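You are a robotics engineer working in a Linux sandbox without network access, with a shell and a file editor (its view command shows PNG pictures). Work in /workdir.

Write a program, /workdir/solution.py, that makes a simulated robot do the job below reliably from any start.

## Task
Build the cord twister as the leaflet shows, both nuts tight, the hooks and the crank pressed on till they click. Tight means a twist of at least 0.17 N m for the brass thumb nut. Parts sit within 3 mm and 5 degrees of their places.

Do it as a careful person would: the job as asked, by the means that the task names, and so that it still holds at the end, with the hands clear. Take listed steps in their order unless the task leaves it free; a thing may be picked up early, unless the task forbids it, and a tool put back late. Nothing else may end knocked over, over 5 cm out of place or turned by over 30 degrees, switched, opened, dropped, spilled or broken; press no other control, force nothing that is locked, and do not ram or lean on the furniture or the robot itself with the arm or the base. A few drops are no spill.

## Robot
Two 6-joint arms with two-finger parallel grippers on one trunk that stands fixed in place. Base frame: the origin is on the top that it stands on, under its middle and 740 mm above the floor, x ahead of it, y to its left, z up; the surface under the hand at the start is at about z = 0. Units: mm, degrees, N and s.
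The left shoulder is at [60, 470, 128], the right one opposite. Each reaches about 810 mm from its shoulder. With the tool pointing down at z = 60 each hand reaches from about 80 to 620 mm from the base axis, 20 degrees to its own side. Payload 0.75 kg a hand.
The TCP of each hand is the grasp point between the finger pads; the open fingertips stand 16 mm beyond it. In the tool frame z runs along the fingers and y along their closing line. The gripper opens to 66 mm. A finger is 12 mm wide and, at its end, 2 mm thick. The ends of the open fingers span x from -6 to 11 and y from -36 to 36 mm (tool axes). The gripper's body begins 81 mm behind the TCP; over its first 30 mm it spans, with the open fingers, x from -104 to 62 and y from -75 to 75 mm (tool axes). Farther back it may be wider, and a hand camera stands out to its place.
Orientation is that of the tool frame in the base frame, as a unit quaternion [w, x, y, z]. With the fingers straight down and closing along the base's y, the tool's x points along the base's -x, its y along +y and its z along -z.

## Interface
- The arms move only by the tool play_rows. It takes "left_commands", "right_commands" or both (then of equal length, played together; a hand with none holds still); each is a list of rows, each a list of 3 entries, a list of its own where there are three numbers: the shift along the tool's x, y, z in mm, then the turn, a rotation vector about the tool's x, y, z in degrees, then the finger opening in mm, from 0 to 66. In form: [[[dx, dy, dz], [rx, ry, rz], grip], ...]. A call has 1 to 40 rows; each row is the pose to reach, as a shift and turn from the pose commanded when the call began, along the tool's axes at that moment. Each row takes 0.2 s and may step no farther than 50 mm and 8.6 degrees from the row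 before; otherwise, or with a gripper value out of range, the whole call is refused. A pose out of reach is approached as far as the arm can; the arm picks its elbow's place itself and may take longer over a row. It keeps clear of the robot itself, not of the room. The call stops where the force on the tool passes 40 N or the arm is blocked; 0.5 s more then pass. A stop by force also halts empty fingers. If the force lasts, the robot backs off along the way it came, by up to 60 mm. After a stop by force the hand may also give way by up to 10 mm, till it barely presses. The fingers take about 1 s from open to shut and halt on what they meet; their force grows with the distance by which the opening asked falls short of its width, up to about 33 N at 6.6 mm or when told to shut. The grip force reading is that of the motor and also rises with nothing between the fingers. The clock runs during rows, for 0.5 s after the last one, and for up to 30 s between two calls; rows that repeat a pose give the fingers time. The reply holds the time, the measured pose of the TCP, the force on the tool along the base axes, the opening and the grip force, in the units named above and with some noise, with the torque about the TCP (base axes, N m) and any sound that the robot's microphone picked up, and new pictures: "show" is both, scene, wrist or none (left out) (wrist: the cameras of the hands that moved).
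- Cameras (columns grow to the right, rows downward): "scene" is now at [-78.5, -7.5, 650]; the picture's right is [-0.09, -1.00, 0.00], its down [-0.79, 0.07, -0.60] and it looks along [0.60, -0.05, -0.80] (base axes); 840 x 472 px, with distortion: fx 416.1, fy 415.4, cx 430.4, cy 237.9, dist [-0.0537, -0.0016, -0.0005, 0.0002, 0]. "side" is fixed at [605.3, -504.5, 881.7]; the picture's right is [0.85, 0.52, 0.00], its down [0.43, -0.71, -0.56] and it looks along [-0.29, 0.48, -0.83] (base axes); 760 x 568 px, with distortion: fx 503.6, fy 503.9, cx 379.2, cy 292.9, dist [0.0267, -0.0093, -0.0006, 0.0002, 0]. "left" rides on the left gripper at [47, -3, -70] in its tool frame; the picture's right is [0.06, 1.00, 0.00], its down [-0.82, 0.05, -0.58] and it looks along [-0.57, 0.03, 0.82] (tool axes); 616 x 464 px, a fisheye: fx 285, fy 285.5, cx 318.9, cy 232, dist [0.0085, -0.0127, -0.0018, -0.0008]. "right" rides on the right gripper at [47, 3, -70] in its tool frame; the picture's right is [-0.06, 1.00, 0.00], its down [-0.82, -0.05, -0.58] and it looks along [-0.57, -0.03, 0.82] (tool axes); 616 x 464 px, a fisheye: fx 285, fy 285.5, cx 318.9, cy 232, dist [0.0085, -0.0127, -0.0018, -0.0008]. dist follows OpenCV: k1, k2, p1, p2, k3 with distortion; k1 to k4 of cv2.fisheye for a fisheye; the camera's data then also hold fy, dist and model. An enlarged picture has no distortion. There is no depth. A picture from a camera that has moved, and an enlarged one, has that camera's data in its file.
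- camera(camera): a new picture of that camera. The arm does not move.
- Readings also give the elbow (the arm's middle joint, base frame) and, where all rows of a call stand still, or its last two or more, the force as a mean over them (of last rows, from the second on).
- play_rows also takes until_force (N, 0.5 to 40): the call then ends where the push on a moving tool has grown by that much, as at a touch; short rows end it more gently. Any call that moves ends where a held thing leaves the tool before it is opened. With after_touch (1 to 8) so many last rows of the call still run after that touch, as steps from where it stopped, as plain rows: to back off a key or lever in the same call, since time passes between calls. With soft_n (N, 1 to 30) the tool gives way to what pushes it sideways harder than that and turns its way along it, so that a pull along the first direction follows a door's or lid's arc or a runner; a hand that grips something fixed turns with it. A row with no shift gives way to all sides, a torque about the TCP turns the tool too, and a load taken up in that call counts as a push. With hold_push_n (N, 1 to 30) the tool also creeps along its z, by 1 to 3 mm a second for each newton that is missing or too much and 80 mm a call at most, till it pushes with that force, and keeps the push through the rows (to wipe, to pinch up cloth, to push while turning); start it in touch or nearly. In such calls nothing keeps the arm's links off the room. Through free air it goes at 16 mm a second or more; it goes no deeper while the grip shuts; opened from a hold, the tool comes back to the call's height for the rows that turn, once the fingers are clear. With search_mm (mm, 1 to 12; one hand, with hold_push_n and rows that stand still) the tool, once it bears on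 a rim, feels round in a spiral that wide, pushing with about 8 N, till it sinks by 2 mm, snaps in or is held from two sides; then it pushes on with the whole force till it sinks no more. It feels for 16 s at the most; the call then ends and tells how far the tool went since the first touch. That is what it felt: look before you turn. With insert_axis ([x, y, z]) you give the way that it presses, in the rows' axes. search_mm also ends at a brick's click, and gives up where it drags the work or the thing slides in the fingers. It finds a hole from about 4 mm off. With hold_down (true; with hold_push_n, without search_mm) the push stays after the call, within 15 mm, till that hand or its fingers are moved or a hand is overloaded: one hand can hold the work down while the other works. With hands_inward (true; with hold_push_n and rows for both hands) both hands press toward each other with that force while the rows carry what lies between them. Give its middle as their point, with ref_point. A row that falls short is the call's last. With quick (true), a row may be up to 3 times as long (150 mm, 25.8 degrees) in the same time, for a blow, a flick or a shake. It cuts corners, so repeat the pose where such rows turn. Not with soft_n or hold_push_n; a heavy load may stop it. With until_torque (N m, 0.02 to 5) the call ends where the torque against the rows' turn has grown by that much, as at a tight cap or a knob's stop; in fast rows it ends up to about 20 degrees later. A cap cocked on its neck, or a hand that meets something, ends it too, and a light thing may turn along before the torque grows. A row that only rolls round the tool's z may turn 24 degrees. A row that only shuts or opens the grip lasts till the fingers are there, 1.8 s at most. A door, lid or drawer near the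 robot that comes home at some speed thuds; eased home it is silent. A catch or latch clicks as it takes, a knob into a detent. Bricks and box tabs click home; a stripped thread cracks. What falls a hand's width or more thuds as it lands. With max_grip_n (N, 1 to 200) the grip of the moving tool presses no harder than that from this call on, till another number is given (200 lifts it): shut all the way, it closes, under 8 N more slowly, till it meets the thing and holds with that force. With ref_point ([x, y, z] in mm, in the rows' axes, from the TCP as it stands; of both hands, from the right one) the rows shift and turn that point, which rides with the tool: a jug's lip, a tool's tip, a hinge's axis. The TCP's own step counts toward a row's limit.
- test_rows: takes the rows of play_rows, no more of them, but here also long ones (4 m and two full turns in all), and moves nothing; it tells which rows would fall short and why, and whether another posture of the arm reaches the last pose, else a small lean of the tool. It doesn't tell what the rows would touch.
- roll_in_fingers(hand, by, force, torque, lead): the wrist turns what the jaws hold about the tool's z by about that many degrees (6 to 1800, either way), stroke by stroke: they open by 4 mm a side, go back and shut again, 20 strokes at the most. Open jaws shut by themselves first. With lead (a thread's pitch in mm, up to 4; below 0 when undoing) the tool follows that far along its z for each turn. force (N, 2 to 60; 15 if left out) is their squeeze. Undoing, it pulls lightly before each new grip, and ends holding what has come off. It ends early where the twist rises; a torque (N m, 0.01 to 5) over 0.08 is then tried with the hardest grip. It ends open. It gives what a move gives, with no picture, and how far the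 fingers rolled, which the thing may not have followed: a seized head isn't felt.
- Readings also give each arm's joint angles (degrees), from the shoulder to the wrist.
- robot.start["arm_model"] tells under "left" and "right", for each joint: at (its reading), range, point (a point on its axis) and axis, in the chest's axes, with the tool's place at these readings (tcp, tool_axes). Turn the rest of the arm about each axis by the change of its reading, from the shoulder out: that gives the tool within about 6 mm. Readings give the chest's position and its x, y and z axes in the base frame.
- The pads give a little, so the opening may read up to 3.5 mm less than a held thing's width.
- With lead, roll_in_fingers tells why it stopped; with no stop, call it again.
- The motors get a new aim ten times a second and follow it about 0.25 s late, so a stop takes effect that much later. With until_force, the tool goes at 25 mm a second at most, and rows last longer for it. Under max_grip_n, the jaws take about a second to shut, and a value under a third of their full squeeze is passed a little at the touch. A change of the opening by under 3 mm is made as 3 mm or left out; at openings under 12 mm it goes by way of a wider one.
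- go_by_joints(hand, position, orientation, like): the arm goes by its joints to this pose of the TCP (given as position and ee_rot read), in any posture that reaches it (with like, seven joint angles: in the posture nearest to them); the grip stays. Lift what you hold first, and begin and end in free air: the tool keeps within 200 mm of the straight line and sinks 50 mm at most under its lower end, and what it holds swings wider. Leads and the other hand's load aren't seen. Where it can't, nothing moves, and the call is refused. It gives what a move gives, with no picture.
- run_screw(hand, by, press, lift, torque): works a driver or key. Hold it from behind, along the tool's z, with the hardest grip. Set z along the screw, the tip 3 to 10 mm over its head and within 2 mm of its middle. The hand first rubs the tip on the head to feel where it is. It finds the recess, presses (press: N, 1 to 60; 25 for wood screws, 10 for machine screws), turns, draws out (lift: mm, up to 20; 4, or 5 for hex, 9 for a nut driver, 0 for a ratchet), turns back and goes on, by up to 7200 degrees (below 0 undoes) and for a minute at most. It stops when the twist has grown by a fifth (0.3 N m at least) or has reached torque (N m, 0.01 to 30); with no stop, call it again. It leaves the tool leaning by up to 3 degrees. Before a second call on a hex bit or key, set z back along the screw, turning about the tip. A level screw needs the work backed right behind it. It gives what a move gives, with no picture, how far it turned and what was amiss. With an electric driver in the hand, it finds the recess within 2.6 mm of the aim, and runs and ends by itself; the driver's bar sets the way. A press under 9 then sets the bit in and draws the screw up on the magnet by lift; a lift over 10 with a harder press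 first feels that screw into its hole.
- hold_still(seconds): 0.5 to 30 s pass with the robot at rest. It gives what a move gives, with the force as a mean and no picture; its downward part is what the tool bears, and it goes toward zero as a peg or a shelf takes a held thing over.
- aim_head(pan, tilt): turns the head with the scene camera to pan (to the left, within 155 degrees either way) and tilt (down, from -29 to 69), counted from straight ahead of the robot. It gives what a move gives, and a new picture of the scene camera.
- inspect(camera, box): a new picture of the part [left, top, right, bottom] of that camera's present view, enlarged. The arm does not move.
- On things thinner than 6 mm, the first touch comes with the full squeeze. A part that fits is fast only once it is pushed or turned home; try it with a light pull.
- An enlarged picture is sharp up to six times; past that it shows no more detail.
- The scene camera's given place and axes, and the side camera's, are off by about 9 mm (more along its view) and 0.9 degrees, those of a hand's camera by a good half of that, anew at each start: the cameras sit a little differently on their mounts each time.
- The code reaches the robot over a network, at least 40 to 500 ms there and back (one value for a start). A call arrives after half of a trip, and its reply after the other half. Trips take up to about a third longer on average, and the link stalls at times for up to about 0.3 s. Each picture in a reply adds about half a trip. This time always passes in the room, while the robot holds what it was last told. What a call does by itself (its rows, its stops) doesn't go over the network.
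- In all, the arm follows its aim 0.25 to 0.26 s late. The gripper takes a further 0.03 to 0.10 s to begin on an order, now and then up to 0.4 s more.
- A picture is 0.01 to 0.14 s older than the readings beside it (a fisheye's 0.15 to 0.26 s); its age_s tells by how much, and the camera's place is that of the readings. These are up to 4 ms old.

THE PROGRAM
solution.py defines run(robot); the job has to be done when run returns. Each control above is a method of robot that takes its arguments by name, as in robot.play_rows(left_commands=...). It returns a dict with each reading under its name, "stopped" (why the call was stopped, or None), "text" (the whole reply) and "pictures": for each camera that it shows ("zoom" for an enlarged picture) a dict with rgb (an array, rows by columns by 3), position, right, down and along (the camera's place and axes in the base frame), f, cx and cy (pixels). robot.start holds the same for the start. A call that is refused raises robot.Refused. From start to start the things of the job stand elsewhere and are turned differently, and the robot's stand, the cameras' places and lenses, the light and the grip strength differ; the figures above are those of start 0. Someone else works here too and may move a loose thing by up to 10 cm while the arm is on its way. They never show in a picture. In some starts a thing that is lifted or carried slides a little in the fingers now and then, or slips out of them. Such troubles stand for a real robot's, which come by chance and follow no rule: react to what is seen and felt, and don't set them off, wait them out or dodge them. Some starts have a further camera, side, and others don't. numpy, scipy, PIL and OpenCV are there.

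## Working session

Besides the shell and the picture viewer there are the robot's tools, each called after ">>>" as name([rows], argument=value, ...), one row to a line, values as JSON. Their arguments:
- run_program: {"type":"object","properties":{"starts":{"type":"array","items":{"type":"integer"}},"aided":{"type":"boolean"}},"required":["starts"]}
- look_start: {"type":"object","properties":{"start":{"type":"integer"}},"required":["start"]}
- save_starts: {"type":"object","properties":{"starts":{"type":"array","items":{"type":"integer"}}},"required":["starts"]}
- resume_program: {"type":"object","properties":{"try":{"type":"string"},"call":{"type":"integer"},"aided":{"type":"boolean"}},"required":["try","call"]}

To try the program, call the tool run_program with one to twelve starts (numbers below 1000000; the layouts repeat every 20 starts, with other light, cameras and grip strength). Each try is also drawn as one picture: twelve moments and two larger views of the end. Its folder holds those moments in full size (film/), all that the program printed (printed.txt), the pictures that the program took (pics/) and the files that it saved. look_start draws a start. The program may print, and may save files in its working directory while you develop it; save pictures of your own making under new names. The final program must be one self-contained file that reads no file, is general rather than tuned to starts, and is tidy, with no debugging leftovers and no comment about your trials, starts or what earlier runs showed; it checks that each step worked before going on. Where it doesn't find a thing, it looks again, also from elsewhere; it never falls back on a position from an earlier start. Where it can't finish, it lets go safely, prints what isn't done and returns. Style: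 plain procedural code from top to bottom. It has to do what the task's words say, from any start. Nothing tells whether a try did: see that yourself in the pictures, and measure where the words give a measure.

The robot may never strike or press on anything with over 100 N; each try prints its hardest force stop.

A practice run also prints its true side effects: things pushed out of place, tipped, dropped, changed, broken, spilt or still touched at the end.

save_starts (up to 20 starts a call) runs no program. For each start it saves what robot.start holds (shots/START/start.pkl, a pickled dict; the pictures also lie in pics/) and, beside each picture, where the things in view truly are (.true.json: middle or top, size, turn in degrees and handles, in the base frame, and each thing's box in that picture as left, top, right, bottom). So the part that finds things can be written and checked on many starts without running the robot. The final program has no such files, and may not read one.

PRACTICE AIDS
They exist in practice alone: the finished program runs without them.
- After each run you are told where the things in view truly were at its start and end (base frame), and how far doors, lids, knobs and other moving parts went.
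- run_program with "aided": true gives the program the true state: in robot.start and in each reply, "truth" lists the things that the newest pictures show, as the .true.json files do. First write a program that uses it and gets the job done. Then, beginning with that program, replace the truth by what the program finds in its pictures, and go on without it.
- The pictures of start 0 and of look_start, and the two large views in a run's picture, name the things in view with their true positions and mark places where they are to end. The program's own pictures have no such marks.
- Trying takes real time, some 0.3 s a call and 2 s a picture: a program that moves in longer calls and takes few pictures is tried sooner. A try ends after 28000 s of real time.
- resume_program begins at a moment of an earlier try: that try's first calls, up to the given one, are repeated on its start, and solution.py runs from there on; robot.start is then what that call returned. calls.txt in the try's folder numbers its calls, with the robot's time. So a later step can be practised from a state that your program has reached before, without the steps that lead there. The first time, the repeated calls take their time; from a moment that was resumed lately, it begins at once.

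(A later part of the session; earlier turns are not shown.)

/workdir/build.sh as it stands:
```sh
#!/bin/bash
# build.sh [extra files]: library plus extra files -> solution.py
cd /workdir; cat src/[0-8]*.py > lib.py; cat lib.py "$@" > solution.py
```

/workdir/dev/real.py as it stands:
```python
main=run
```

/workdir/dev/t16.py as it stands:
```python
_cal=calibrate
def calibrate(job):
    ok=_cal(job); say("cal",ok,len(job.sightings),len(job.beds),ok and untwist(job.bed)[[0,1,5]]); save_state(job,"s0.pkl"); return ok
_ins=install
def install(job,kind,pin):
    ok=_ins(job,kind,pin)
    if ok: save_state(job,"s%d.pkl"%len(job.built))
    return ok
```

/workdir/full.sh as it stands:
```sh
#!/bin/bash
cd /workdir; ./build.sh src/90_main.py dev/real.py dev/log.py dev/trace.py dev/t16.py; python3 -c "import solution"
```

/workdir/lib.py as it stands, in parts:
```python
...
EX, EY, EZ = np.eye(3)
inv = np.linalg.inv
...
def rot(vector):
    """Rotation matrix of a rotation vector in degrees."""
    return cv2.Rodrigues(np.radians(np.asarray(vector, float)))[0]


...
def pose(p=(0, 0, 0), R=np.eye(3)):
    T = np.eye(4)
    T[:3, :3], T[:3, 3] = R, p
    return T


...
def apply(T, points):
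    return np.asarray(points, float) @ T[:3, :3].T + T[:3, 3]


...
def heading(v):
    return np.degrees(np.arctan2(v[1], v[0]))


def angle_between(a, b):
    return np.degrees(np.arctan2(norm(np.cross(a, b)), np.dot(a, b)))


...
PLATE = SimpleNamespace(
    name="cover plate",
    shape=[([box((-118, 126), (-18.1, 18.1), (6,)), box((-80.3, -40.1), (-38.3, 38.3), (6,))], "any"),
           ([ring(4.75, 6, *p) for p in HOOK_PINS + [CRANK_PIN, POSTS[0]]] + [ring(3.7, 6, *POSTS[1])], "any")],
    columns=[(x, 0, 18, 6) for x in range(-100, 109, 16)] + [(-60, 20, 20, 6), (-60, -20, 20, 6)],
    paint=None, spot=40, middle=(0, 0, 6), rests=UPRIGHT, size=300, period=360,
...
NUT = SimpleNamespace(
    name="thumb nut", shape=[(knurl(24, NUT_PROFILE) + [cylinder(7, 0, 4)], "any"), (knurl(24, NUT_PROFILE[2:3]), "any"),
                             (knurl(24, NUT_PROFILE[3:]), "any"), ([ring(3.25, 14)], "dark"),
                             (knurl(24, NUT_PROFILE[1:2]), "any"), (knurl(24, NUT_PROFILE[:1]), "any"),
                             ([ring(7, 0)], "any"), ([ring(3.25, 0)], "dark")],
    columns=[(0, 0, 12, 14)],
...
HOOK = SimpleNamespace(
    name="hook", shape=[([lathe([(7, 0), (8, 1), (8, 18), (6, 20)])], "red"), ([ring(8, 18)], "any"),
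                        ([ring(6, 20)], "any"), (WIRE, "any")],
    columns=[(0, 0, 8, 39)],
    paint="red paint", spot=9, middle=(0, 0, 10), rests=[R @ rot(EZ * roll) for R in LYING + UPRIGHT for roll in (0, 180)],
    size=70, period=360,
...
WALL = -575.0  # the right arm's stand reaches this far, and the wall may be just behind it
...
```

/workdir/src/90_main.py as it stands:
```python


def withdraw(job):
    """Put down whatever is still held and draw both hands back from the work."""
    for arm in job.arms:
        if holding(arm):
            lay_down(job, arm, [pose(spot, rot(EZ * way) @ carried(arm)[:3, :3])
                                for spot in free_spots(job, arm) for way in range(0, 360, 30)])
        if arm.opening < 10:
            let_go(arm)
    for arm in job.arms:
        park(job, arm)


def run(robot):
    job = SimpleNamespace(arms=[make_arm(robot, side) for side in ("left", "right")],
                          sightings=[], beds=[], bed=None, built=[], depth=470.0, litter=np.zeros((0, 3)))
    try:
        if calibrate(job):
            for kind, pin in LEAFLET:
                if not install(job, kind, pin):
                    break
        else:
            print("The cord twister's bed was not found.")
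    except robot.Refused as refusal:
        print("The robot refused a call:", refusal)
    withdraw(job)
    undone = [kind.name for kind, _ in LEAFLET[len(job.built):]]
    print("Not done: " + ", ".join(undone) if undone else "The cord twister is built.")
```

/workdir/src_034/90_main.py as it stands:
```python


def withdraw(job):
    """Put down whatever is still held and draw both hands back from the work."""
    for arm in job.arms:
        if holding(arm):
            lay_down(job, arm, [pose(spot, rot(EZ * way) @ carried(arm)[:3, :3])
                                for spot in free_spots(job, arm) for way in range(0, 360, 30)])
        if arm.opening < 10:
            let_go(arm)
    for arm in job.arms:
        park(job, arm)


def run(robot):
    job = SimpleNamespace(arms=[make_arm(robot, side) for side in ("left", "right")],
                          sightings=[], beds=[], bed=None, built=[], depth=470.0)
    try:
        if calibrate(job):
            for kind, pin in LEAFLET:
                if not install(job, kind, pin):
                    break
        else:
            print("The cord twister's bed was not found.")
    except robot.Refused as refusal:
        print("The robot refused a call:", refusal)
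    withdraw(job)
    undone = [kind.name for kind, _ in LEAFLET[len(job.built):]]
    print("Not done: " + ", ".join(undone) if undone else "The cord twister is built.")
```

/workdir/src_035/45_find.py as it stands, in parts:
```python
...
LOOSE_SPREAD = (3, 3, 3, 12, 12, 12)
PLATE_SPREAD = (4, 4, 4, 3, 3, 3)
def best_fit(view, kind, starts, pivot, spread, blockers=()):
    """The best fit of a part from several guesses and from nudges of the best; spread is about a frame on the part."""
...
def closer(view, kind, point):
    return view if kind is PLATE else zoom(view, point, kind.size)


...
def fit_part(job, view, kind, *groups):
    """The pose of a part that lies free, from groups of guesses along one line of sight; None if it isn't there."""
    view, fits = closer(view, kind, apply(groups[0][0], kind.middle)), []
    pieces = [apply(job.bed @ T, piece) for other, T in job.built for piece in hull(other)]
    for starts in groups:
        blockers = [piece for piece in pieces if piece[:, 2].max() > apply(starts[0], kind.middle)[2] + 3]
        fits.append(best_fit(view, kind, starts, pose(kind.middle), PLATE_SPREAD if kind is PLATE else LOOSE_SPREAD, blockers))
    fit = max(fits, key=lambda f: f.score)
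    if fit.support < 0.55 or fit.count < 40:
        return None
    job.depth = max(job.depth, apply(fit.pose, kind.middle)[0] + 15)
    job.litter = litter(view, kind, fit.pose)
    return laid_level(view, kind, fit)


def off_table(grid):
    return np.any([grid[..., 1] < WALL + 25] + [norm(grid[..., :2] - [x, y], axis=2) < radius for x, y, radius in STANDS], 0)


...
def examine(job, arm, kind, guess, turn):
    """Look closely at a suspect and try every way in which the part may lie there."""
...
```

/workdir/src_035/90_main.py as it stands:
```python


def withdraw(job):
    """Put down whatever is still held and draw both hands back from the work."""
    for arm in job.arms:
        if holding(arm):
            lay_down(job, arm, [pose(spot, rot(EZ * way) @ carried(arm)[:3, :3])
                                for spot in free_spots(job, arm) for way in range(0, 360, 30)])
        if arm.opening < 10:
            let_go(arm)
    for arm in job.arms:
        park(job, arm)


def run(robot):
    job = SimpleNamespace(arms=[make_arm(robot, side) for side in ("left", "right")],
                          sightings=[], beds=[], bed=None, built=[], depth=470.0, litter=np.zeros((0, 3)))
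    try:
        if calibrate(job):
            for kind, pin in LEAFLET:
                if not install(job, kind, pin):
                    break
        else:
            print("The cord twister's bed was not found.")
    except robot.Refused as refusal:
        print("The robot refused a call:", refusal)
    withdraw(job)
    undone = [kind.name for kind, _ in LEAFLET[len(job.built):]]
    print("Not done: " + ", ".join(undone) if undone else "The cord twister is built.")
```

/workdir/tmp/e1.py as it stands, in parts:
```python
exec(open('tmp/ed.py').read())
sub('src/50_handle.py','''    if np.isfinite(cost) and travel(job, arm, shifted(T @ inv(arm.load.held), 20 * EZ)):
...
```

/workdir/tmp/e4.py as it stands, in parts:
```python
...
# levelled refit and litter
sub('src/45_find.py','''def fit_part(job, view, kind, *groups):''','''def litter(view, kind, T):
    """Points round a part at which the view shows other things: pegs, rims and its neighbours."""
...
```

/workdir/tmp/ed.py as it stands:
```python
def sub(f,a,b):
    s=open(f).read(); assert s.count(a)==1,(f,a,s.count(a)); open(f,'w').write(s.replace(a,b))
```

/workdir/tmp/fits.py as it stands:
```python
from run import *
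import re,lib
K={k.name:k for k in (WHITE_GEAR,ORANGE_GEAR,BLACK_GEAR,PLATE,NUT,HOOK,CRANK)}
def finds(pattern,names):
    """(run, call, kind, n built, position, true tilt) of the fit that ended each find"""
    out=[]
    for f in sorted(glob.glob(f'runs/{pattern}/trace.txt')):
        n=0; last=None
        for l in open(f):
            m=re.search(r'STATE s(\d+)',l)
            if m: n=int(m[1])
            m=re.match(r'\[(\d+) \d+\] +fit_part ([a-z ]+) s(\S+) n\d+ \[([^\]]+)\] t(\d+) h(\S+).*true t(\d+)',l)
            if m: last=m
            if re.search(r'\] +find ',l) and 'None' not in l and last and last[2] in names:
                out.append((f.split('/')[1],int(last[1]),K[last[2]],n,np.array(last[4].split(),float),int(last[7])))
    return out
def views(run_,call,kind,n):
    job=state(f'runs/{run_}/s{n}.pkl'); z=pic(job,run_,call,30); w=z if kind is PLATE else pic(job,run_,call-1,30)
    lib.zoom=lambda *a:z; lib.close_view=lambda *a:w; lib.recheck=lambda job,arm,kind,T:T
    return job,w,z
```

```bash
cd /workdir && cat > tmp/e2.py <<'EOF'
exec(open('tmp/ed.py').read())
sub('src/45_find.py','''    """The pose of a part that lies free, from groups of guesses along one line of sight; None if it isn't there."""
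    view, fits = closer(view, kind, apply(groups[0][0], kind.middle)), []
''','''    """The pose of a part that lies free, from groups of guesses along one line of sight; None if it isn't there.
    Where it may lie in any way, the best fit is also tried end for end."""
    view, fits = closer(view, kind, apply(groups[0][0], kind.middle)), []
    pivot, spread = pose(kind.middle), PLATE_SPREAD if kind is PLATE else LOOSE_SPREAD
''')
sub('src/45_find.py','''        fits.append(best_fit(view, kind, starts, pose(kind.middle), PLATE_SPREAD if kind is PLATE else LOOSE_SPREAD, blockers))
    fit = max(fits, key=lambda f: f.score)
    if fit.support < 0.55 or fit.count < 40:
''','''        fits.append(best_fit(view, kind, starts, pivot, spread, blockers))
        if kind in (NUT, HOOK) and len(starts) == len(kind.rests):
            flipped = [fits[-1].pose @ pivot @ pose(R=rot(180 * axis)) @ inv(pivot) for axis in (EX, EY)]
            fits.append(best_fit(view, kind, flipped, pivot, spread, blockers))
    fit = max(fits, key=lambda f: f.score)
    if fit.support < 0.55 or fit.score < 32:
''')
sub('src/45_find.py','kind in (NUT, HOOK) and','(kind is NUT or kind is HOOK) and')
sub('src/45_find.py','[grid[..., 1] < WALL + 25]','[np.abs(grid[..., 1]) > 560]')
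EOF
python3 tmp/e2.py && ./build.sh && cat > tmp/hookf.py <<'EOF'
from fits import *
for run_,call,kind,n,p,tilt in finds('035_start27',['hook'])+finds('035_start3[89]',['hook','crank']):
    job,w,z=views(run_,call,kind,n)
    res=[]
    def bf(*a,_f=lib.best_fit,**k):
        r=_f(*a,**k); res.append(r); return r
    o=lib.best_fit; lib.best_fit=bf
    T=lib.examine(job,w.arm,kind,pose(p),0); lib.best_fit=o
    print(run_,call,kind.name,'true',tilt,*['| t%.0f h%.0f s%.2f sc%.0f'%(angle_between(f.pose[:3,2],EZ),heading(f.pose[:,2]),f.support,f.score) for f in sorted(res,key=lambda f:-f.score)[:3]],flush=True)
EOF
time ./py tmp/hookf.py; grep -h "fit_part hook" runs/035_start27/trace.txt | cut -c1-140
```

```text
035_start27 1064 hook true 90 | t92 h45 s0.81 sc63 | t76 h-135 s0.50 sc33
035_start27 1131 hook true 90 | t91 h101 s0.90 sc81 | t88 h-80 s0.57 sc32
035_start27 1156 hook true 90 | t89 h-72 s0.81 sc63 | t84 h108 s0.74 sc53
035_start27 1186 hook true 90 | t88 h-73 s0.88 sc77 | t65 h110 s0.75 sc51
035_start27 1210 hook true 90 | t83 h109 s0.82 sc59 | t121 h-66 s0.72 sc52
035_start27 1253 hook true 90 | t88 h-121 s0.86 sc71 | t79 h58 s0.60 sc41
035_start27 1317 hook true 90 | t91 h54 s0.86 sc78 | t84 h-126 s0.53 sc39
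035_start27 1348 hook true 90 | t90 h179 s0.91 sc77 | t79 h-3 s0.65 sc42
035_start38 817 hook true 90 | t92 h86 s0.86 sc75 | t87 h-95 s0.61 sc39
035_start38 886 hook true 90 | t89 h-129 s0.86 sc76 | t82 h52 s0.59 sc38
035_start38 917 hook true 90 | t89 h-135 s0.91 sc83 | t79 h45 s0.59 sc39
035_start38 956 hook true 90 | t89 h-38 s0.87 sc73 | t83 h143 s0.77 sc51
035_start38 1001 hook true 90 | t91 h-25 s0.94 sc88 | t90 h155 s0.53 sc25
035_start38 1027 hook true 90 | t89 h-57 s0.97 sc83 | t80 h126 s0.79 sc48
035_start38 1071 crank true 90 | t86 h89 s0.81 sc74
035_start38 1273 crank true 89 | t93 h-129 s0.93 sc75
035_start39 711 hook true 90 | t89 h-6 s0.88 sc83 | t86 h176 s0.57 sc37
035_start39 786 hook true 108 | t117 h68 s0.84 sc79 | t73 h-111 s0.63 sc57
035_start39 813 hook true 0 | t0 h-121 s0.87 sc76 | t180 h-128 s0.82 sc55
035_start39 854 hook true 90 | t89 h-151 s0.80 sc66 | t80 h28 s0.65 sc45
035_start39 880 hook true 90 | t88 h-14 s0.86 sc77 | t89 h167 s0.55 sc33
035_start39 1008 crank true 89 | t89 h-60 s0.85 sc67
035_start39 1042 crank true 122 | t130 h148 s0.44 sc1 | t67 h72 s0.38 sc1 | t72 h72 s0.36 sc-7
035_start39 1085 crank true 89 | t89 h118 s0.82 sc68
035_start39 1111 crank true 89 | t84 h115 s0.93 sc84
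035_start39 1153 crank true 89 | t87 h93 s0.81 sc67
[1064 3728]   fit_part hook s0.86 n126 [ 345.7 -229.3   14.4] t92 h45 | err [ 6.3  4.4 -0.1] true t90 y134.0
[1089 3836]  fit_part hook s0.91 n127 [ 287.8 -351.4   14.4] t90 h-35 | err [7.6 4.5 0.5] true t90 y54.0
[1124 4004]  fit_part hook s0.88 n133 [245.1  10.7  42.9] t1 h105 | err [4.1 3.6 1.2] true t0 y-164.0
[1131 4030]   fit_part hook s0.85 n127 [ 262.1 -262.5   13.5] t93 h101 | err [ 7.4  3.4 -1.4] true t90 y-171.0
[1156 4120]   fit_part hook s0.78 n109 [204.  -94.5   6.8] t82 h109 | err [-0.2 22.6  1.4] true t90 y-164.0
[1186 4352]   fit_part hook s0.87 n116 [202.9 -74.4   6.5] t87 h-73 | err [ 5.4  5.1 -0.7] true t90 y-165.0
[1210 4446]   fit_part hook s0.82 n113 [206.1 -93.6   7.3] t82 h109 | err [ 0.  22.5  1.9] true t90 y16.0
[1238 4655]  fit_part hook s0.01 n1 [ 192.8 -150.6   22.1] t75 h51 | err [-4.4 23.9 19. ] true t90 y147.0
[1242 4668]  fit_part hook s0.00 n0 [ 191.7 -150.1   28.1] t90 h47 | err [-4.1 23.9 20.3] true t90 y147.0
[1246 4686]  fit_part hook s0.18 n25 [ 197.7 -153.3   35. ] t130 h39 | err [ 0.2 16.  14.6] true t90 y147.0
[1253 4711]   fit_part hook s0.80 n140 [ 226.2 -138.9    7.5] t90 h-122 | err [ 7.   4.7 -0.6] true t90 y147.0
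[1276 4807]  fit_part hook s0.93 n126 [ 293.3 -345.8   13.7] t89 h-102 | err [ 9.2  5.3 -0. ] true t90 y167.0
[1310 4959]  fit_part hook s0.87 n142 [229.9 -39.7  42.5] t0 h-86 | err [4.9 3.3 0.8] true t0 y7.0
[1317 4982]   fit_part hook s0.87 n130 [ 334.6 -309.1   14.1] t91 h54 | err [ 6.8  4.6 -0.1] true t90 y143.0
[1348 5091]   fit_part hook s0.94 n120 [ 180.  -166.2    6.6] t90 h179 | err [ 7.7  3.  -1.3] true t90 y-92.0
[1382 5238]  fit_part hook s0.79 n119 [281.5 -27.7  42.7] t0 h172 | err [4.4 4.2 1. ] true t0 y147.0
real	2m17.438s
user	2m17.226s
sys	0m0.324s
```

```bash
cd /workdir
./full.sh
```

```text
(no output)
```

>>> run_program(starts=[60,61,62,63,64,65,66,67,68,69], aided=true)

```text
start 60: the program ran to its end; ended at 1981 s after 946 calls; force stops 0; side effects: none; picture: runs/036_start60/film.png
truly, at the start (base frame, mm): cord twister bed middle [339.0, -14.0, 26.0], turned -25.0 degrees; plain white gear middle [384.0, 183.0, 12.0], turned -176.0 degrees; plain white gear middle [309.0, 225.0, 12.0], turned 8.0 degrees; orange hook gear middle [427.0, 367.0, 23.0], turned -110.0 degrees; orange hook gear middle [442.0, 144.0, 20.0], turned -16.0 degrees; orange hook gear middle [413.0, 285.0, 23.0], turned -134.0 degrees; large black gear middle [304.0, 360.0, 23.0], turned 26.0 degrees; cover plate middle [333.0, -371.0, 17.0], turned -5.0 degrees; brass thumb nut middle [410.0, -314.0, 13.0], turned 80.0 degrees; brass thumb nut middle [330.0, -268.0, 13.0], turned -156.0 degrees; red hook middle [306.0, -214.0, 14.0], turned -167.0 degrees; red hook middle [415.0, -196.0, 14.0], turned 34.0 degrees; red hook middle [381.0, -264.0, 14.0], turned 108.0 degrees; black crank middle [229.0, -248.0, 14.0], turned 91.0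 degrees; parts board middle [361.0, 279.0, 7.0], turned -91.0 degrees; parts board middle [339.0, -302.0, 10.0], turned -95.0 degrees
truly, at the end (base frame, mm): cord twister bed middle [337.0, -13.0, 26.0], turned -28.0 degrees; plain white gear middle [351.0, -21.0, 24.0], turned -132.0 degrees; plain white gear middle [298.0, 8.0, 24.0], turned 17.0 degrees; orange hook gear middle [297.0, 38.0, 35.0], turned -178.0 degrees; orange hook gear middle [271.0, -8.0, 35.0], turned -58.0 degrees; orange hook gear middle [324.0, -6.0, 35.0], turned -117.0 degrees; large black gear middle [384.0, -39.0, 35.0], turned -10.0 degrees; cover plate middle [340.0, -15.0, 34.0], turned -29.0 degrees; brass thumb nut middle [244.0, 37.0, 44.0], turned 78.0 degrees; brass thumb nut middle [437.0, -68.0, 44.0], turned 160.0 degrees; red hook middle [324.0, -6.0, 60.0], turned -168.0 degrees; red hook middle [272.0, -8.0, 60.0], turned 11.0 degrees; red hook middle [297.0, 38.0, 60.0], turned -94.0 degrees; black crank middle [374.0, -48.0, 60.0], turned -139.0 degrees; yellow t-shirt middle [362.0, 591.0, 32.0], its own corners (two of the hem, then the upper outer ends) [[441.0, 596.0, 1.0], [369.0, 587.0, 1.0], [312.0, 689.0, 1.0], [417.0, 514.0, 1.0]], the middle of its top edge [278.0, 614.0, 5.0], 20% lying open; parts board middle [339.0, -302.0, 10.0], turned -95.0 degrees
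The cord twister is built.

start 61: the program ran to its end; ended at 2709 s after 1116 calls; force stops 0; side effects: none; picture: runs/036_start61/film.png
truly, at the start (base frame, mm): cord twister bed middle [376.0, 97.0, 26.0], turned -90.0 degrees; plain white gear middle [338.0, 393.0, 12.0], turned -58.0 degrees; plain white gear middle [413.0, 354.0, 12.0], turned -169.0 degrees; orange hook gear middle [476.0, 486.0, 23.0], turned 94.0 degrees; orange hook gear middle [412.0, 473.0, 23.0], turned 140.0 degrees; orange hook gear middle [345.0, 474.0, 23.0], turned 41.0 degrees; large black gear middle [303.0, 313.0, 23.0], turned 165.0 degrees; cover plate middle [365.0, -285.0, 17.0], turned 0.0 degrees; brass thumb nut middle [377.0, -207.0, 13.0], turned -23.0 degrees; brass thumb nut middle [331.0, -128.0, 13.0], turned -98.0 degrees; red hook middle [432.0, -89.0, 8.0], turned -50.0 degrees; red hook middle [371.0, -141.0, 14.0], turned 88.0 degrees; red hook middle [366.0, -83.0, 8.0], turned 92.0 degrees; black crank middle [287.0, -85.0, 11.0], turned -29.0 degrees; parts board middle [365.0, -215.0, 10.0], turned -90.0 degrees; parts board middle [365.0, 375.0, 7.0], turned -90.0 degrees
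truly, at the end (base frame, mm): cord twister bed middle [370.0, 96.0, 26.0], turned -91.0 degrees; plain white gear middle [371.0, 141.0, 24.0], turned -76.0 degrees; plain white gear middle [369.0, 80.0, 24.0], turned -166.0 degrees; orange hook gear middle [370.0, 111.0, 35.0], turned 0.0 degrees; orange hook gear middle [397.0, 156.0, 35.0], turned 149.0 degrees; orange hook gear middle [345.0, 157.0, 35.0], turned 1.0 degrees; large black gear middle [369.0, 43.0, 35.0], turned 149.0 degrees; cover plate middle [371.0, 93.0, 34.0], turned -91.0 degrees; brass thumb nut middle [371.0, 202.0, 44.0], turned 1.0 degrees; brass thumb nut middle [368.0, -18.0, 44.0], turned -102.0 degrees; red hook middle [345.0, 157.0, 60.0], turned 125.0 degrees; red hook middle [397.0, 156.0, 60.0], turned 165.0 degrees; red hook middle [370.0, 111.0, 60.0], turned 149.0 degrees; black crank middle [360.0, 54.0, 60.0], turned 128.0 degrees; parts board middle [365.0, 375.0, 7.0], turned -90.0 degrees; yellow t-shirt middle [362.0, 691.0, 32.0], its own corners (two of the hem, then the upper outer ends) [[441.0, 696.0, 1.0], [369.0, 687.0, 1.0], [312.0, 789.0, 1.0], [417.0, 614.0, 1.0]], the middle of its top edge [278.0, 714.0, 5.0], 20% lying open
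The cord twister is built.

start 62: the program ran to its end; ended at 2108 s after 1027 calls; force stops 0; side effects: none; picture: runs/036_start62/film.png
truly, at the start (base frame, mm): cord twister bed middle [275.0, 29.0, 26.0], turned -105.0 degrees; plain white gear middle [433.0, 313.0, 12.0], turned -53.0 degrees; plain white gear middle [266.0, 234.0, 12.0], turned 75.0 degrees; orange hook gear middle [316.0, 326.0, 23.0], turned -140.0 degrees; orange hook gear middle [411.0, 207.0, 23.0], turned -170.0 degrees; orange hook gear middle [375.0, 343.0, 23.0], turned -101.0 degrees; large black gear middle [255.0, 398.0, 23.0], turned 27.0 degrees; cover plate middle [301.0, -343.0, 17.0], turned -2.0 degrees; brass thumb nut middle [297.0, -266.0, 13.0], turned -108.0 degrees; brass thumb nut middle [354.0, -149.0, 11.0], turned -175.0 degrees; red hook middle [459.0, -203.0, 8.0], turned -168.0 degrees; red hook middle [420.0, -272.0, 14.0], turned 7.0 degrees; red hook middle [284.0, -178.0, 14.0], turned 45.0 degrees; black crank middle [179.0, -199.0, 16.0], turned 147.0 degrees; leaflet middle [579.0, 15.0, 133.0], turned -91.0 degrees; parts board middle [315.0, 325.0, 7.0], turned -90.0 degrees
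truly, at the end (base frame, mm): cord twister bed middle [271.0, 30.0, 26.0], turned -105.0 degrees; plain white gear middle [267.0, 15.0, 24.0], turned 1.0 degrees; plain white gear middle [282.0, 73.0, 24.0], turned 30.0 degrees; orange hook gear middle [274.0, 44.0, 35.0], turned 167.0 degrees; orange hook gear middle [312.0, 81.0, 35.0], turned -105.0 degrees; orange hook gear middle [261.0, 95.0, 35.0], turned -134.0 degrees; large black gear middle [257.0, -22.0, 35.0], turned -23.0 degrees; cover plate middle [271.0, 26.0, 34.0], turned -105.0 degrees; brass thumb nut middle [242.0, -81.0, 44.0], turned -143.0 degrees; brass thumb nut middle [297.0, 132.0, 44.0], turned -144.0 degrees; red hook middle [274.0, 44.0, 60.0], turned -141.0 degrees; red hook middle [312.0, 81.0, 60.0], turned -163.0 degrees; red hook middle [261.0, 95.0, 60.0], turned 71.0 degrees; black crank middle [268.0, -31.0, 60.0], turned -41.0 degrees; parts board middle [316.0, 326.0, 7.0], turned -90.0 degrees; yellow t-shirt middle [312.0, 641.0, 32.0], its own corners (two of the hem, then the upper outer ends) [[391.0, 645.0, 1.0], [319.0, 637.0, 1.0], [263.0, 739.0, 1.0], [367.0, 564.0, 1.0]], the middle of its top edge [228.0, 664.0, 5.0], 20% lying open
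The cord twister is built.

start 63: the program ran to its end; ended at 2221 s after 1026 calls; force stops 0; side effects: none; picture: runs/036_start63/film.png
truly, at the start (base frame, mm): cord twister bed middle [280.0, 12.0, 26.0], turned -30.0 degrees; plain white gear middle [470.0, 403.0, 6.0], turned -123.0 degrees; plain white gear middle [427.0, 244.0, 12.0], turned -164.0 degrees; orange hook gear middle [347.0, 274.0, 23.0], turned 45.0 degrees; orange hook gear middle [378.0, 178.0, 23.0], turned -148.0 degrees; orange hook gear middle [256.0, 212.0, 23.0], turned -139.0 degrees; large black gear middle [370.0, 367.0, 23.0], turned 70.0 degrees; cover plate middle [315.0, -385.0, 17.0], turned 0.0 degrees; brass thumb nut middle [369.0, -186.0, 10.0], turned -7.0 degrees; brass thumb nut middle [303.0, -284.0, 13.0], turned 130.0 degrees; red hook middle [413.0, -294.0, 14.0], turned -26.0 degrees; red hook middle [271.0, -205.0, 14.0], turned -157.0 degrees; red hook middle [432.0, -203.0, 14.0], turned 105.0 degrees; black crank middle [107.0, -190.0, 8.0], turned -90.0 degrees; parts board middle [316.0, 267.0, 7.0], turned -90.0 degrees; leaflet middle [578.0, -54.0, 133.0], turned -89.0 degrees
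truly, at the end (base frame, mm): cord twister bed middle [279.0, 13.0, 26.0], turned -34.0 degrees; plain white gear middle [293.0, 4.0, 24.0], turned 162.0 degrees; plain white gear middle [242.0, 38.0, 24.0], turned -79.0 degrees; orange hook gear middle [215.0, 25.0, 35.0], turned -65.0 degrees; orange hook gear middle [244.0, 69.0, 35.0], turned 176.0 degrees; orange hook gear middle [267.0, 22.0, 35.0], turned -153.0 degrees; large black gear middle [324.0, -16.0, 35.0], turned 26.0 degrees; cover plate middle [283.0, 12.0, 34.0], turned -34.0 degrees; brass thumb nut middle [191.0, 72.0, 44.0], turned -30.0 degrees; brass thumb nut middle [374.0, -50.0, 44.0], turned 83.0 degrees; red hook middle [244.0, 69.0, 60.0], turned 45.0 degrees; red hook middle [215.0, 25.0, 60.0], turned -113.0 degrees; red hook middle [267.0, 22.0, 60.0], turned -101.0 degrees; black crank middle [319.0, -30.0, 60.0], turned -112.0 degrees; yellow t-shirt middle [312.0, 591.0, 32.0], its own corners (two of the hem, then the upper outer ends) [[391.0, 595.0, 1.0], [319.0, 587.0, 1.0], [262.0, 689.0, 1.0], [367.0, 514.0, 1.0]], the middle of its top edge [228.0, 614.0, 5.0], 20% lying open; parts board middle [315.0, -315.0, 10.0], turned -90.0 degrees
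The cord twister is built.

start 64: the program ran to its end; ended at 1976 s after 997 calls; force stops 0; side effects: none; picture: runs/036_start64/film.png
truly, at the start (base frame, mm): cord twister bed middle [316.0, 38.0, 26.0], turned 172.0 degrees; plain white gear middle [382.0, 186.0, 12.0], turned -95.0 degrees; plain white gear middle [332.0, 211.0, 12.0], turned -7.0 degrees; orange hook gear middle [345.0, 403.0, 21.0], turned -89.0 degrees; orange hook gear middle [434.0, 187.0, 23.0], turned -164.0 degrees; orange hook gear middle [519.0, 410.0, 17.0], turned 89.0 degrees; large black gear middle [333.0, 287.0, 23.0], turned -30.0 degrees; cover plate middle [365.0, -385.0, 17.0], turned 0.0 degrees; brass thumb nut middle [460.0, -290.0, 13.0], turned -90.0 degrees; brass thumb nut middle [463.0, -181.0, 7.0], turned -155.0 degrees; red hook middle [316.0, -307.0, 14.0], turned 76.0 degrees; red hook middle [417.0, -313.0, 14.0], turned 93.0 degrees; red hook middle [373.0, -288.0, 14.0], turned -61.0 degrees; black crank middle [176.0, -225.0, 8.0], turned -157.0 degrees; parts board middle [365.0, 275.0, 7.0], turned -90.0 degrees; parts board middle [365.0, -315.0, 10.0], turned -90.0 degrees
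truly, at the end (base frame, mm): cord twister bed middle [315.0, 44.0, 26.0], turned 172.0 degrees; plain white gear middle [360.0, 38.0, 24.0], turned -83.0 degrees; plain white gear middle [299.0, 46.0, 24.0], turned -23.0 degrees; orange hook gear middle [371.0, 10.0, 35.0], turned 113.0 degrees; orange hook gear middle [378.0, 62.0, 35.0], turned -158.0 degrees; orange hook gear middle [330.0, 42.0, 35.0], turned 51.0 degrees; large black gear middle [262.0, 52.0, 35.0], turned -70.0 degrees; cover plate middle [312.0, 46.0, 34.0], turned 172.0 degrees; brass thumb nut middle [420.0, 29.0, 44.0], turned -140.0 degrees; brass thumb nut middle [202.0, 60.0, 44.0], turned 176.0 degrees; red hook middle [378.0, 62.0, 60.0], turned 157.0 degrees; red hook middle [371.0, 10.0, 60.0], turned -71.0 degrees; red hook middle [330.0, 42.0, 60.0], turned -47.0 degrees; black crank middle [266.0, 38.0, 60.0], turned -72.0 degrees; yellow t-shirt middle [362.0, 591.0, 32.0], its own corners (two of the hem, then the upper outer ends) [[441.0, 596.0, 1.0], [369.0, 587.0, 1.0], [312.0, 689.0, 1.0], [417.0, 514.0, 1.0]], the middle of its top edge [278.0, 614.0, 5.0], 20% lying open; parts board middle [365.0, -315.0, 10.0], turned -90.0 degrees
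The cord twister is built.

start 65: the program ran to its end; ended at 2233 s after 1015 calls; force stops 0; side effects: none; picture: runs/036_start65/film.png
truly, at the start (base frame, mm): cord twister bed middle [328.0, -32.0, 26.0], turned 42.0 degrees; plain white gear middle [428.0, 287.0, 12.0], turned -32.0 degrees; plain white gear middle [354.0, 148.0, 10.0], turned -59.0 degrees; orange hook gear middle [467.0, 405.0, 21.0], turned -124.0 degrees; orange hook gear middle [420.0, 192.0, 23.0], turned 116.0 degrees; orange hook gear middle [311.0, 272.0, 23.0], turned -89.0 degrees; large black gear middle [380.0, 387.0, 23.0], turned -75.0 degrees; cover plate middle [344.0, -399.0, 17.0], turned -5.0 degrees; brass thumb nut middle [519.0, -311.0, 7.0], turned -156.0 degrees; brass thumb nut middle [342.0, -291.0, 13.0], turned 170.0 degrees; red hook middle [386.0, -301.0, 14.0], turned 114.0 degrees; red hook middle [310.0, -218.0, 14.0], turned 6.0 degrees; red hook middle [435.0, -317.0, 14.0], turned 101.0 degrees; black crank middle [242.0, -305.0, 14.0], turned -3.0 degrees; parts board middle [365.0, 275.0, 7.0], turned -90.0 degrees; parts board middle [351.0, -330.0, 10.0], turned -95.0 degrees
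truly, at the end (base frame, mm): cord twister bed middle [327.0, -33.0, 26.0], turned 44.0 degrees; plain white gear middle [295.0, -64.0, 24.0], turned 59.0 degrees; plain white gear middle [339.0, -22.0, 24.0], turned -64.0 degrees; orange hook gear middle [317.0, -43.0, 35.0], turned 15.0 degrees; orange hook gear middle [302.0, -94.0, 35.0], turned 105.0 degrees; orange hook gear middle [266.0, -56.0, 35.0], turned -107.0 degrees; large black gear middle [366.0, 5.0, 35.0], turned -115.0 degrees; cover plate middle [330.0, -31.0, 34.0], turned 44.0 degrees; brass thumb nut middle [409.0, 47.0, 44.0], turned -122.0 degrees; brass thumb nut middle [251.0, -106.0, 44.0], turned 140.0 degrees; red hook middle [302.0, -94.0, 60.0], turned -100.0 degrees; red hook middle [317.0, -43.0, 60.0], turned 19.0 degrees; red hook middle [266.0, -56.0, 60.0], turned 23.0 degrees; black crank middle [355.0, -4.0, 60.0], turned -141.0 degrees; yellow t-shirt middle [362.0, 591.0, 32.0], its own corners (two of the hem, then the upper outer ends) [[441.0, 596.0, 1.0], [369.0, 587.0, 1.0], [312.0, 689.0, 1.0], [417.0, 514.0, 1.0]], the middle of its top edge [278.0, 614.0, 5.0], 20% lying open; parts board middle [350.0, -330.0, 10.0], turned -95.0 degrees
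The cord twister is built.

start 66: the program ran to its end; ended at 1984 s after 944 calls; force stops 0; side effects: none; picture: runs/036_start66/film.png
truly, at the start (base frame, mm): cord twister bed middle [313.0, 45.0, 26.0], turned -158.0 degrees; plain white gear middle [418.0, 310.0, 12.0], turned 147.0 degrees; plain white gear middle [383.0, 230.0, 12.0], turned -144.0 degrees; orange hook gear middle [304.0, 304.0, 23.0], turned 132.0 degrees; orange hook gear middle [443.0, 230.0, 23.0], turned -92.0 degrees; orange hook gear middle [465.0, 378.0, 23.0], turned 37.0 degrees; large black gear middle [301.0, 410.0, 23.0], turned -63.0 degrees; cover plate middle [352.0, -342.0, 17.0], turned 0.0 degrees; brass thumb nut middle [323.0, -272.0, 13.0], turned 171.0 degrees; brass thumb nut middle [503.0, -221.0, 9.0], turned -95.0 degrees; red hook middle [445.0, -150.0, 8.0], turned 15.0 degrees; red hook middle [433.0, -196.0, 14.0], turned -30.0 degrees; red hook middle [514.0, -291.0, 8.0], turned -46.0 degrees; black crank middle [225.0, -221.0, 16.0], turned -135.0 degrees; parts board middle [360.0, 308.0, 7.0], turned -92.0 degrees; parts board middle [352.0, -272.0, 10.0], turned -90.0 degrees
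truly, at the end (base frame, mm): cord twister bed middle [312.0, 49.0, 26.0], turned -159.0 degrees; plain white gear middle [353.0, 65.0, 24.0], turned 156.0 degrees; plain white gear middle [297.0, 43.0, 24.0], turned -144.0 degrees; orange hook gear middle [325.0, 54.0, 35.0], turned 173.0 degrees; orange hook gear middle [377.0, 46.0, 35.0], turned -99.0 degrees; orange hook gear middle [358.0, 95.0, 35.0], turned -68.0 degrees; large black gear middle [262.0, 30.0, 35.0], turned -118.0 degrees; cover plate middle [308.0, 49.0, 34.0], turned -159.0 degrees; brass thumb nut middle [410.0, 87.0, 44.0], turned 160.0 degrees; brass thumb nut middle [205.0, 8.0, 44.0], turned 59.0 degrees; red hook middle [358.0, 95.0, 60.0], turned -163.0 degrees; red hook middle [325.0, 55.0, 60.0], turned 61.0 degrees; red hook middle [377.0, 46.0, 60.0], turned -155.0 degrees; black crank middle [260.0, 15.0, 60.0], turned -96.0 degrees; parts board middle [359.0, 309.0, 7.0], turned -92.0 degrees; yellow t-shirt middle [362.0, 641.0, 32.0], its own corners (two of the hem, then the upper outer ends) [[441.0, 646.0, 1.0], [369.0, 637.0, 1.0], [312.0, 739.0, 1.0], [417.0, 564.0, 1.0]], the middle of its top edge [278.0, 664.0, 5.0], 20% lying open
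The cord twister is built.

start 67: the program ran to its end; ended at 1977 s after 986 calls; force stops 0; side effects: none; picture: runs/036_start67/film.png
truly, at the start (base frame, mm): cord twister bed middle [290.0, -37.0, 26.0], turned -18.0 degrees; plain white gear middle [400.0, 275.0, 12.0], turned -90.0 degrees; plain white gear middle [265.0, 149.0, 10.0], turned -110.0 degrees; orange hook gear middle [250.0, 386.0, 23.0], turned 153.0 degrees; orange hook gear middle [438.0, 412.0, 20.0], turned 22.0 degrees; orange hook gear middle [257.0, 255.0, 23.0], turned 55.0 degrees; large black gear middle [365.0, 151.0, 22.0], turned -21.0 degrees; cover plate middle [315.0, -385.0, 17.0], turned 0.0 degrees; brass thumb nut middle [410.0, -213.0, 13.0], turned 114.0 degrees; brass thumb nut middle [273.0, -200.0, 13.0], turned -45.0 degrees; red hook middle [339.0, -298.0, 14.0], turned 143.0 degrees; red hook middle [251.0, -248.0, 14.0], turned -172.0 degrees; red hook middle [353.0, -220.0, 14.0], turned 134.0 degrees; black crank middle [214.0, -309.0, 14.0], turned -112.0 degrees; parts board middle [315.0, 275.0, 7.0], turned -90.0 degrees; leaflet middle [575.0, -39.0, 133.0], turned -91.0 degrees
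truly, at the end (base frame, mm): cord twister bed middle [288.0, -42.0, 26.0], turned -19.0 degrees; plain white gear middle [245.0, -27.0, 24.0], turned -61.0 degrees; plain white gear middle [303.0, -47.0, 24.0], turned -94.0 degrees; orange hook gear middle [223.0, -47.0, 35.0], turned 71.0 degrees; orange hook gear middle [240.0, 2.0, 35.0], turned 40.0 degrees; orange hook gear middle [274.0, -37.0, 35.0], turned 100.0 degrees; large black gear middle [339.0, -59.0, 35.0], turned 3.0 degrees; cover plate middle [293.0, -43.0, 34.0], turned -19.0 degrees; brass thumb nut middle [188.0, -8.0, 44.0], turned 76.0 degrees; brass thumb nut middle [396.0, -79.0, 44.0], turned -43.0 degrees; red hook middle [223.0, -48.0, 60.0], turned -148.0 degrees; red hook middle [274.0, -37.0, 60.0], turned -144.0 degrees; red hook middle [240.0, 2.0, 60.0], turned -109.0 degrees; black crank middle [327.0, -67.0, 60.0], turned -146.0 degrees; yellow t-shirt middle [312.0, 591.0, 32.0], its own corners (two of the hem, then the upper outer ends) [[391.0, 595.0, 1.0], [319.0, 587.0, 1.0], [262.0, 689.0, 1.0], [367.0, 514.0, 1.0]], the middle of its top edge [228.0, 614.0, 5.0], 20% lying open; parts board middle [315.0, -315.0, 10.0], turned -90.0 degrees
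The cord twister is built.

start 68: the program ran to its end; ended at 2434 s after 1083 calls; force stops 0; side effects: none; picture: runs/036_start68/film.png
truly, at the start (base frame, mm): cord twister bed middle [264.0, -11.0, 26.0], turned -17.0 degrees; plain white gear middle [418.0, 402.0, 10.0], turned 0.0 degrees; plain white gear middle [382.0, 172.0, 12.0], turned 17.0 degrees; orange hook gear middle [400.0, 350.0, 23.0], turned -90.0 degrees; orange hook gear middle [271.0, 284.0, 23.0], turned 19.0 degrees; orange hook gear middle [378.0, 282.0, 23.0], turned -30.0 degrees; large black gear middle [283.0, 349.0, 23.0], turned 18.0 degrees; cover plate middle [315.0, -385.0, 17.0], turned 0.0 degrees; brass thumb nut middle [430.0, -248.0, 13.0], turned -23.0 degrees; brass thumb nut middle [274.0, -201.0, 13.0], turned 30.0 degrees; red hook middle [300.0, -314.0, 14.0], turned -166.0 degrees; red hook middle [332.0, -194.0, 14.0], turned -31.0 degrees; red hook middle [312.0, -276.0, 14.0], turned 74.0 degrees; black crank middle [54.0, -189.0, 8.0], turned -162.0 degrees; parts board middle [315.0, 275.0, 7.0], turned -90.0 degrees; leaflet middle [580.0, -13.0, 133.0], turned -90.0 degrees
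truly, at the end (base frame, mm): cord twister bed middle [263.0, -11.0, 26.0], turned -19.0 degrees; plain white gear middle [278.0, -17.0, 24.0], turned -64.0 degrees; plain white gear middle [221.0, 4.0, 24.0], turned 26.0 degrees; orange hook gear middle [215.0, 34.0, 35.0], turned -109.0 degrees; orange hook gear middle [249.0, -6.0, 35.0], turned 10.0 degrees; orange hook gear middle [197.0, -16.0, 35.0], turned -109.0 degrees; large black gear middle [314.0, -29.0, 35.0], turned -19.0 degrees; cover plate middle [266.0, -12.0, 34.0], turned -20.0 degrees; brass thumb nut middle [163.0, 24.0, 44.0], turned -40.0 degrees; brass thumb nut middle [370.0, -49.0, 44.0], turned 17.0 degrees; red hook middle [215.0, 34.0, 60.0], turned 170.0 degrees; red hook middle [197.0, -16.0, 60.0], turned -66.0 degrees; red hook middle [249.0, -6.0, 60.0], turned -109.0 degrees; black crank middle [322.0, -17.0, 60.0], turned 55.0 degrees; yellow t-shirt middle [312.0, 591.0, 32.0], its own corners (two of the hem, then the upper outer ends) [[391.0, 595.0, 1.0], [319.0, 587.0, 1.0], [263.0, 689.0, 1.0], [367.0, 514.0, 1.0]], the middle of its top edge [228.0, 614.0, 5.0], 20% lying open; parts board middle [313.0, -316.0, 10.0], turned -90.0 degrees
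The cord twister is built.

start 69: the program ran to its end; ended at 2397 s after 1052 calls; force stops 1, the hardest at 40 N; side effects: none; picture: runs/036_start69/film.png
truly, at the start (base frame, mm): cord twister bed middle [258.0, -31.0, 26.0], turned 30.0 degrees; plain white gear middle [252.0, 286.0, 12.0], turned 5.0 degrees; plain white gear middle [332.0, 189.0, 12.0], turned 39.0 degrees; orange hook gear middle [258.0, 218.0, 23.0], turned 86.0 degrees; orange hook gear middle [346.0, 273.0, 23.0], turned -164.0 degrees; orange hook gear middle [421.0, 252.0, 23.0], turned 98.0 degrees; large black gear middle [278.0, 355.0, 23.0], turned 23.0 degrees; cover plate middle [315.0, -385.0, 17.0], turned 0.0 degrees; brass thumb nut middle [436.0, -295.0, 13.0], turned -63.0 degrees; brass thumb nut middle [391.0, -277.0, 13.0], turned 29.0 degrees; red hook middle [276.0, -226.0, 14.0], turned -19.0 degrees; red hook middle [268.0, -450.0, 8.0], turned -87.0 degrees; red hook middle [365.0, -181.0, 8.0], turned 171.0 degrees; black crank middle [40.0, -223.0, 8.0], turned -100.0 degrees; leaflet middle [570.0, -20.0, 133.0], turned -90.0 degrees; parts board middle [315.0, -315.0, 10.0], turned -90.0 degrees
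truly, at the end (base frame, mm): cord twister bed middle [256.0, -28.0, 26.0], turned 32.0 degrees; plain white gear middle [218.0, -52.0, 24.0], turned -43.0 degrees; plain white gear middle [269.0, -20.0, 24.0], turned 56.0 degrees; orange hook gear middle [244.0, -36.0, 35.0], turned -4.0 degrees; orange hook gear middle [219.0, -82.0, 35.0], turned 151.0 degrees; orange hook gear middle [191.0, -37.0, 35.0], turned 92.0 degrees; large black gear middle [302.0, 0.0, 35.0], turned -17.0 degrees; cover plate middle [260.0, -25.0, 34.0], turned 32.0 degrees; brass thumb nut middle [166.0, -84.0, 44.0], turned -131.0 degrees; brass thumb nut middle [353.0, 32.0, 44.0], turned -8.0 degrees; red hook middle [219.0, -82.0, 60.0], turned 20.0 degrees; red hook middle [244.0, -36.0, 60.0], turned -104.0 degrees; red hook middle [191.0, -37.0, 60.0], turned -109.0 degrees; black crank middle [294.0, -12.0, 60.0], turned -121.0 degrees; yellow t-shirt middle [312.0, 591.0, 32.0], its own corners (two of the hem, then the upper outer ends) [[391.0, 595.0, 1.0], [319.0, 587.0, 1.0], [263.0, 689.0, 1.0], [367.0, 514.0, 1.0]], the middle of its top edge [228.0, 614.0, 5.0], 20% lying open; parts board middle [315.0, -315.0, 10.0], turned -90.0 degrees
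The cord twister is built.
```

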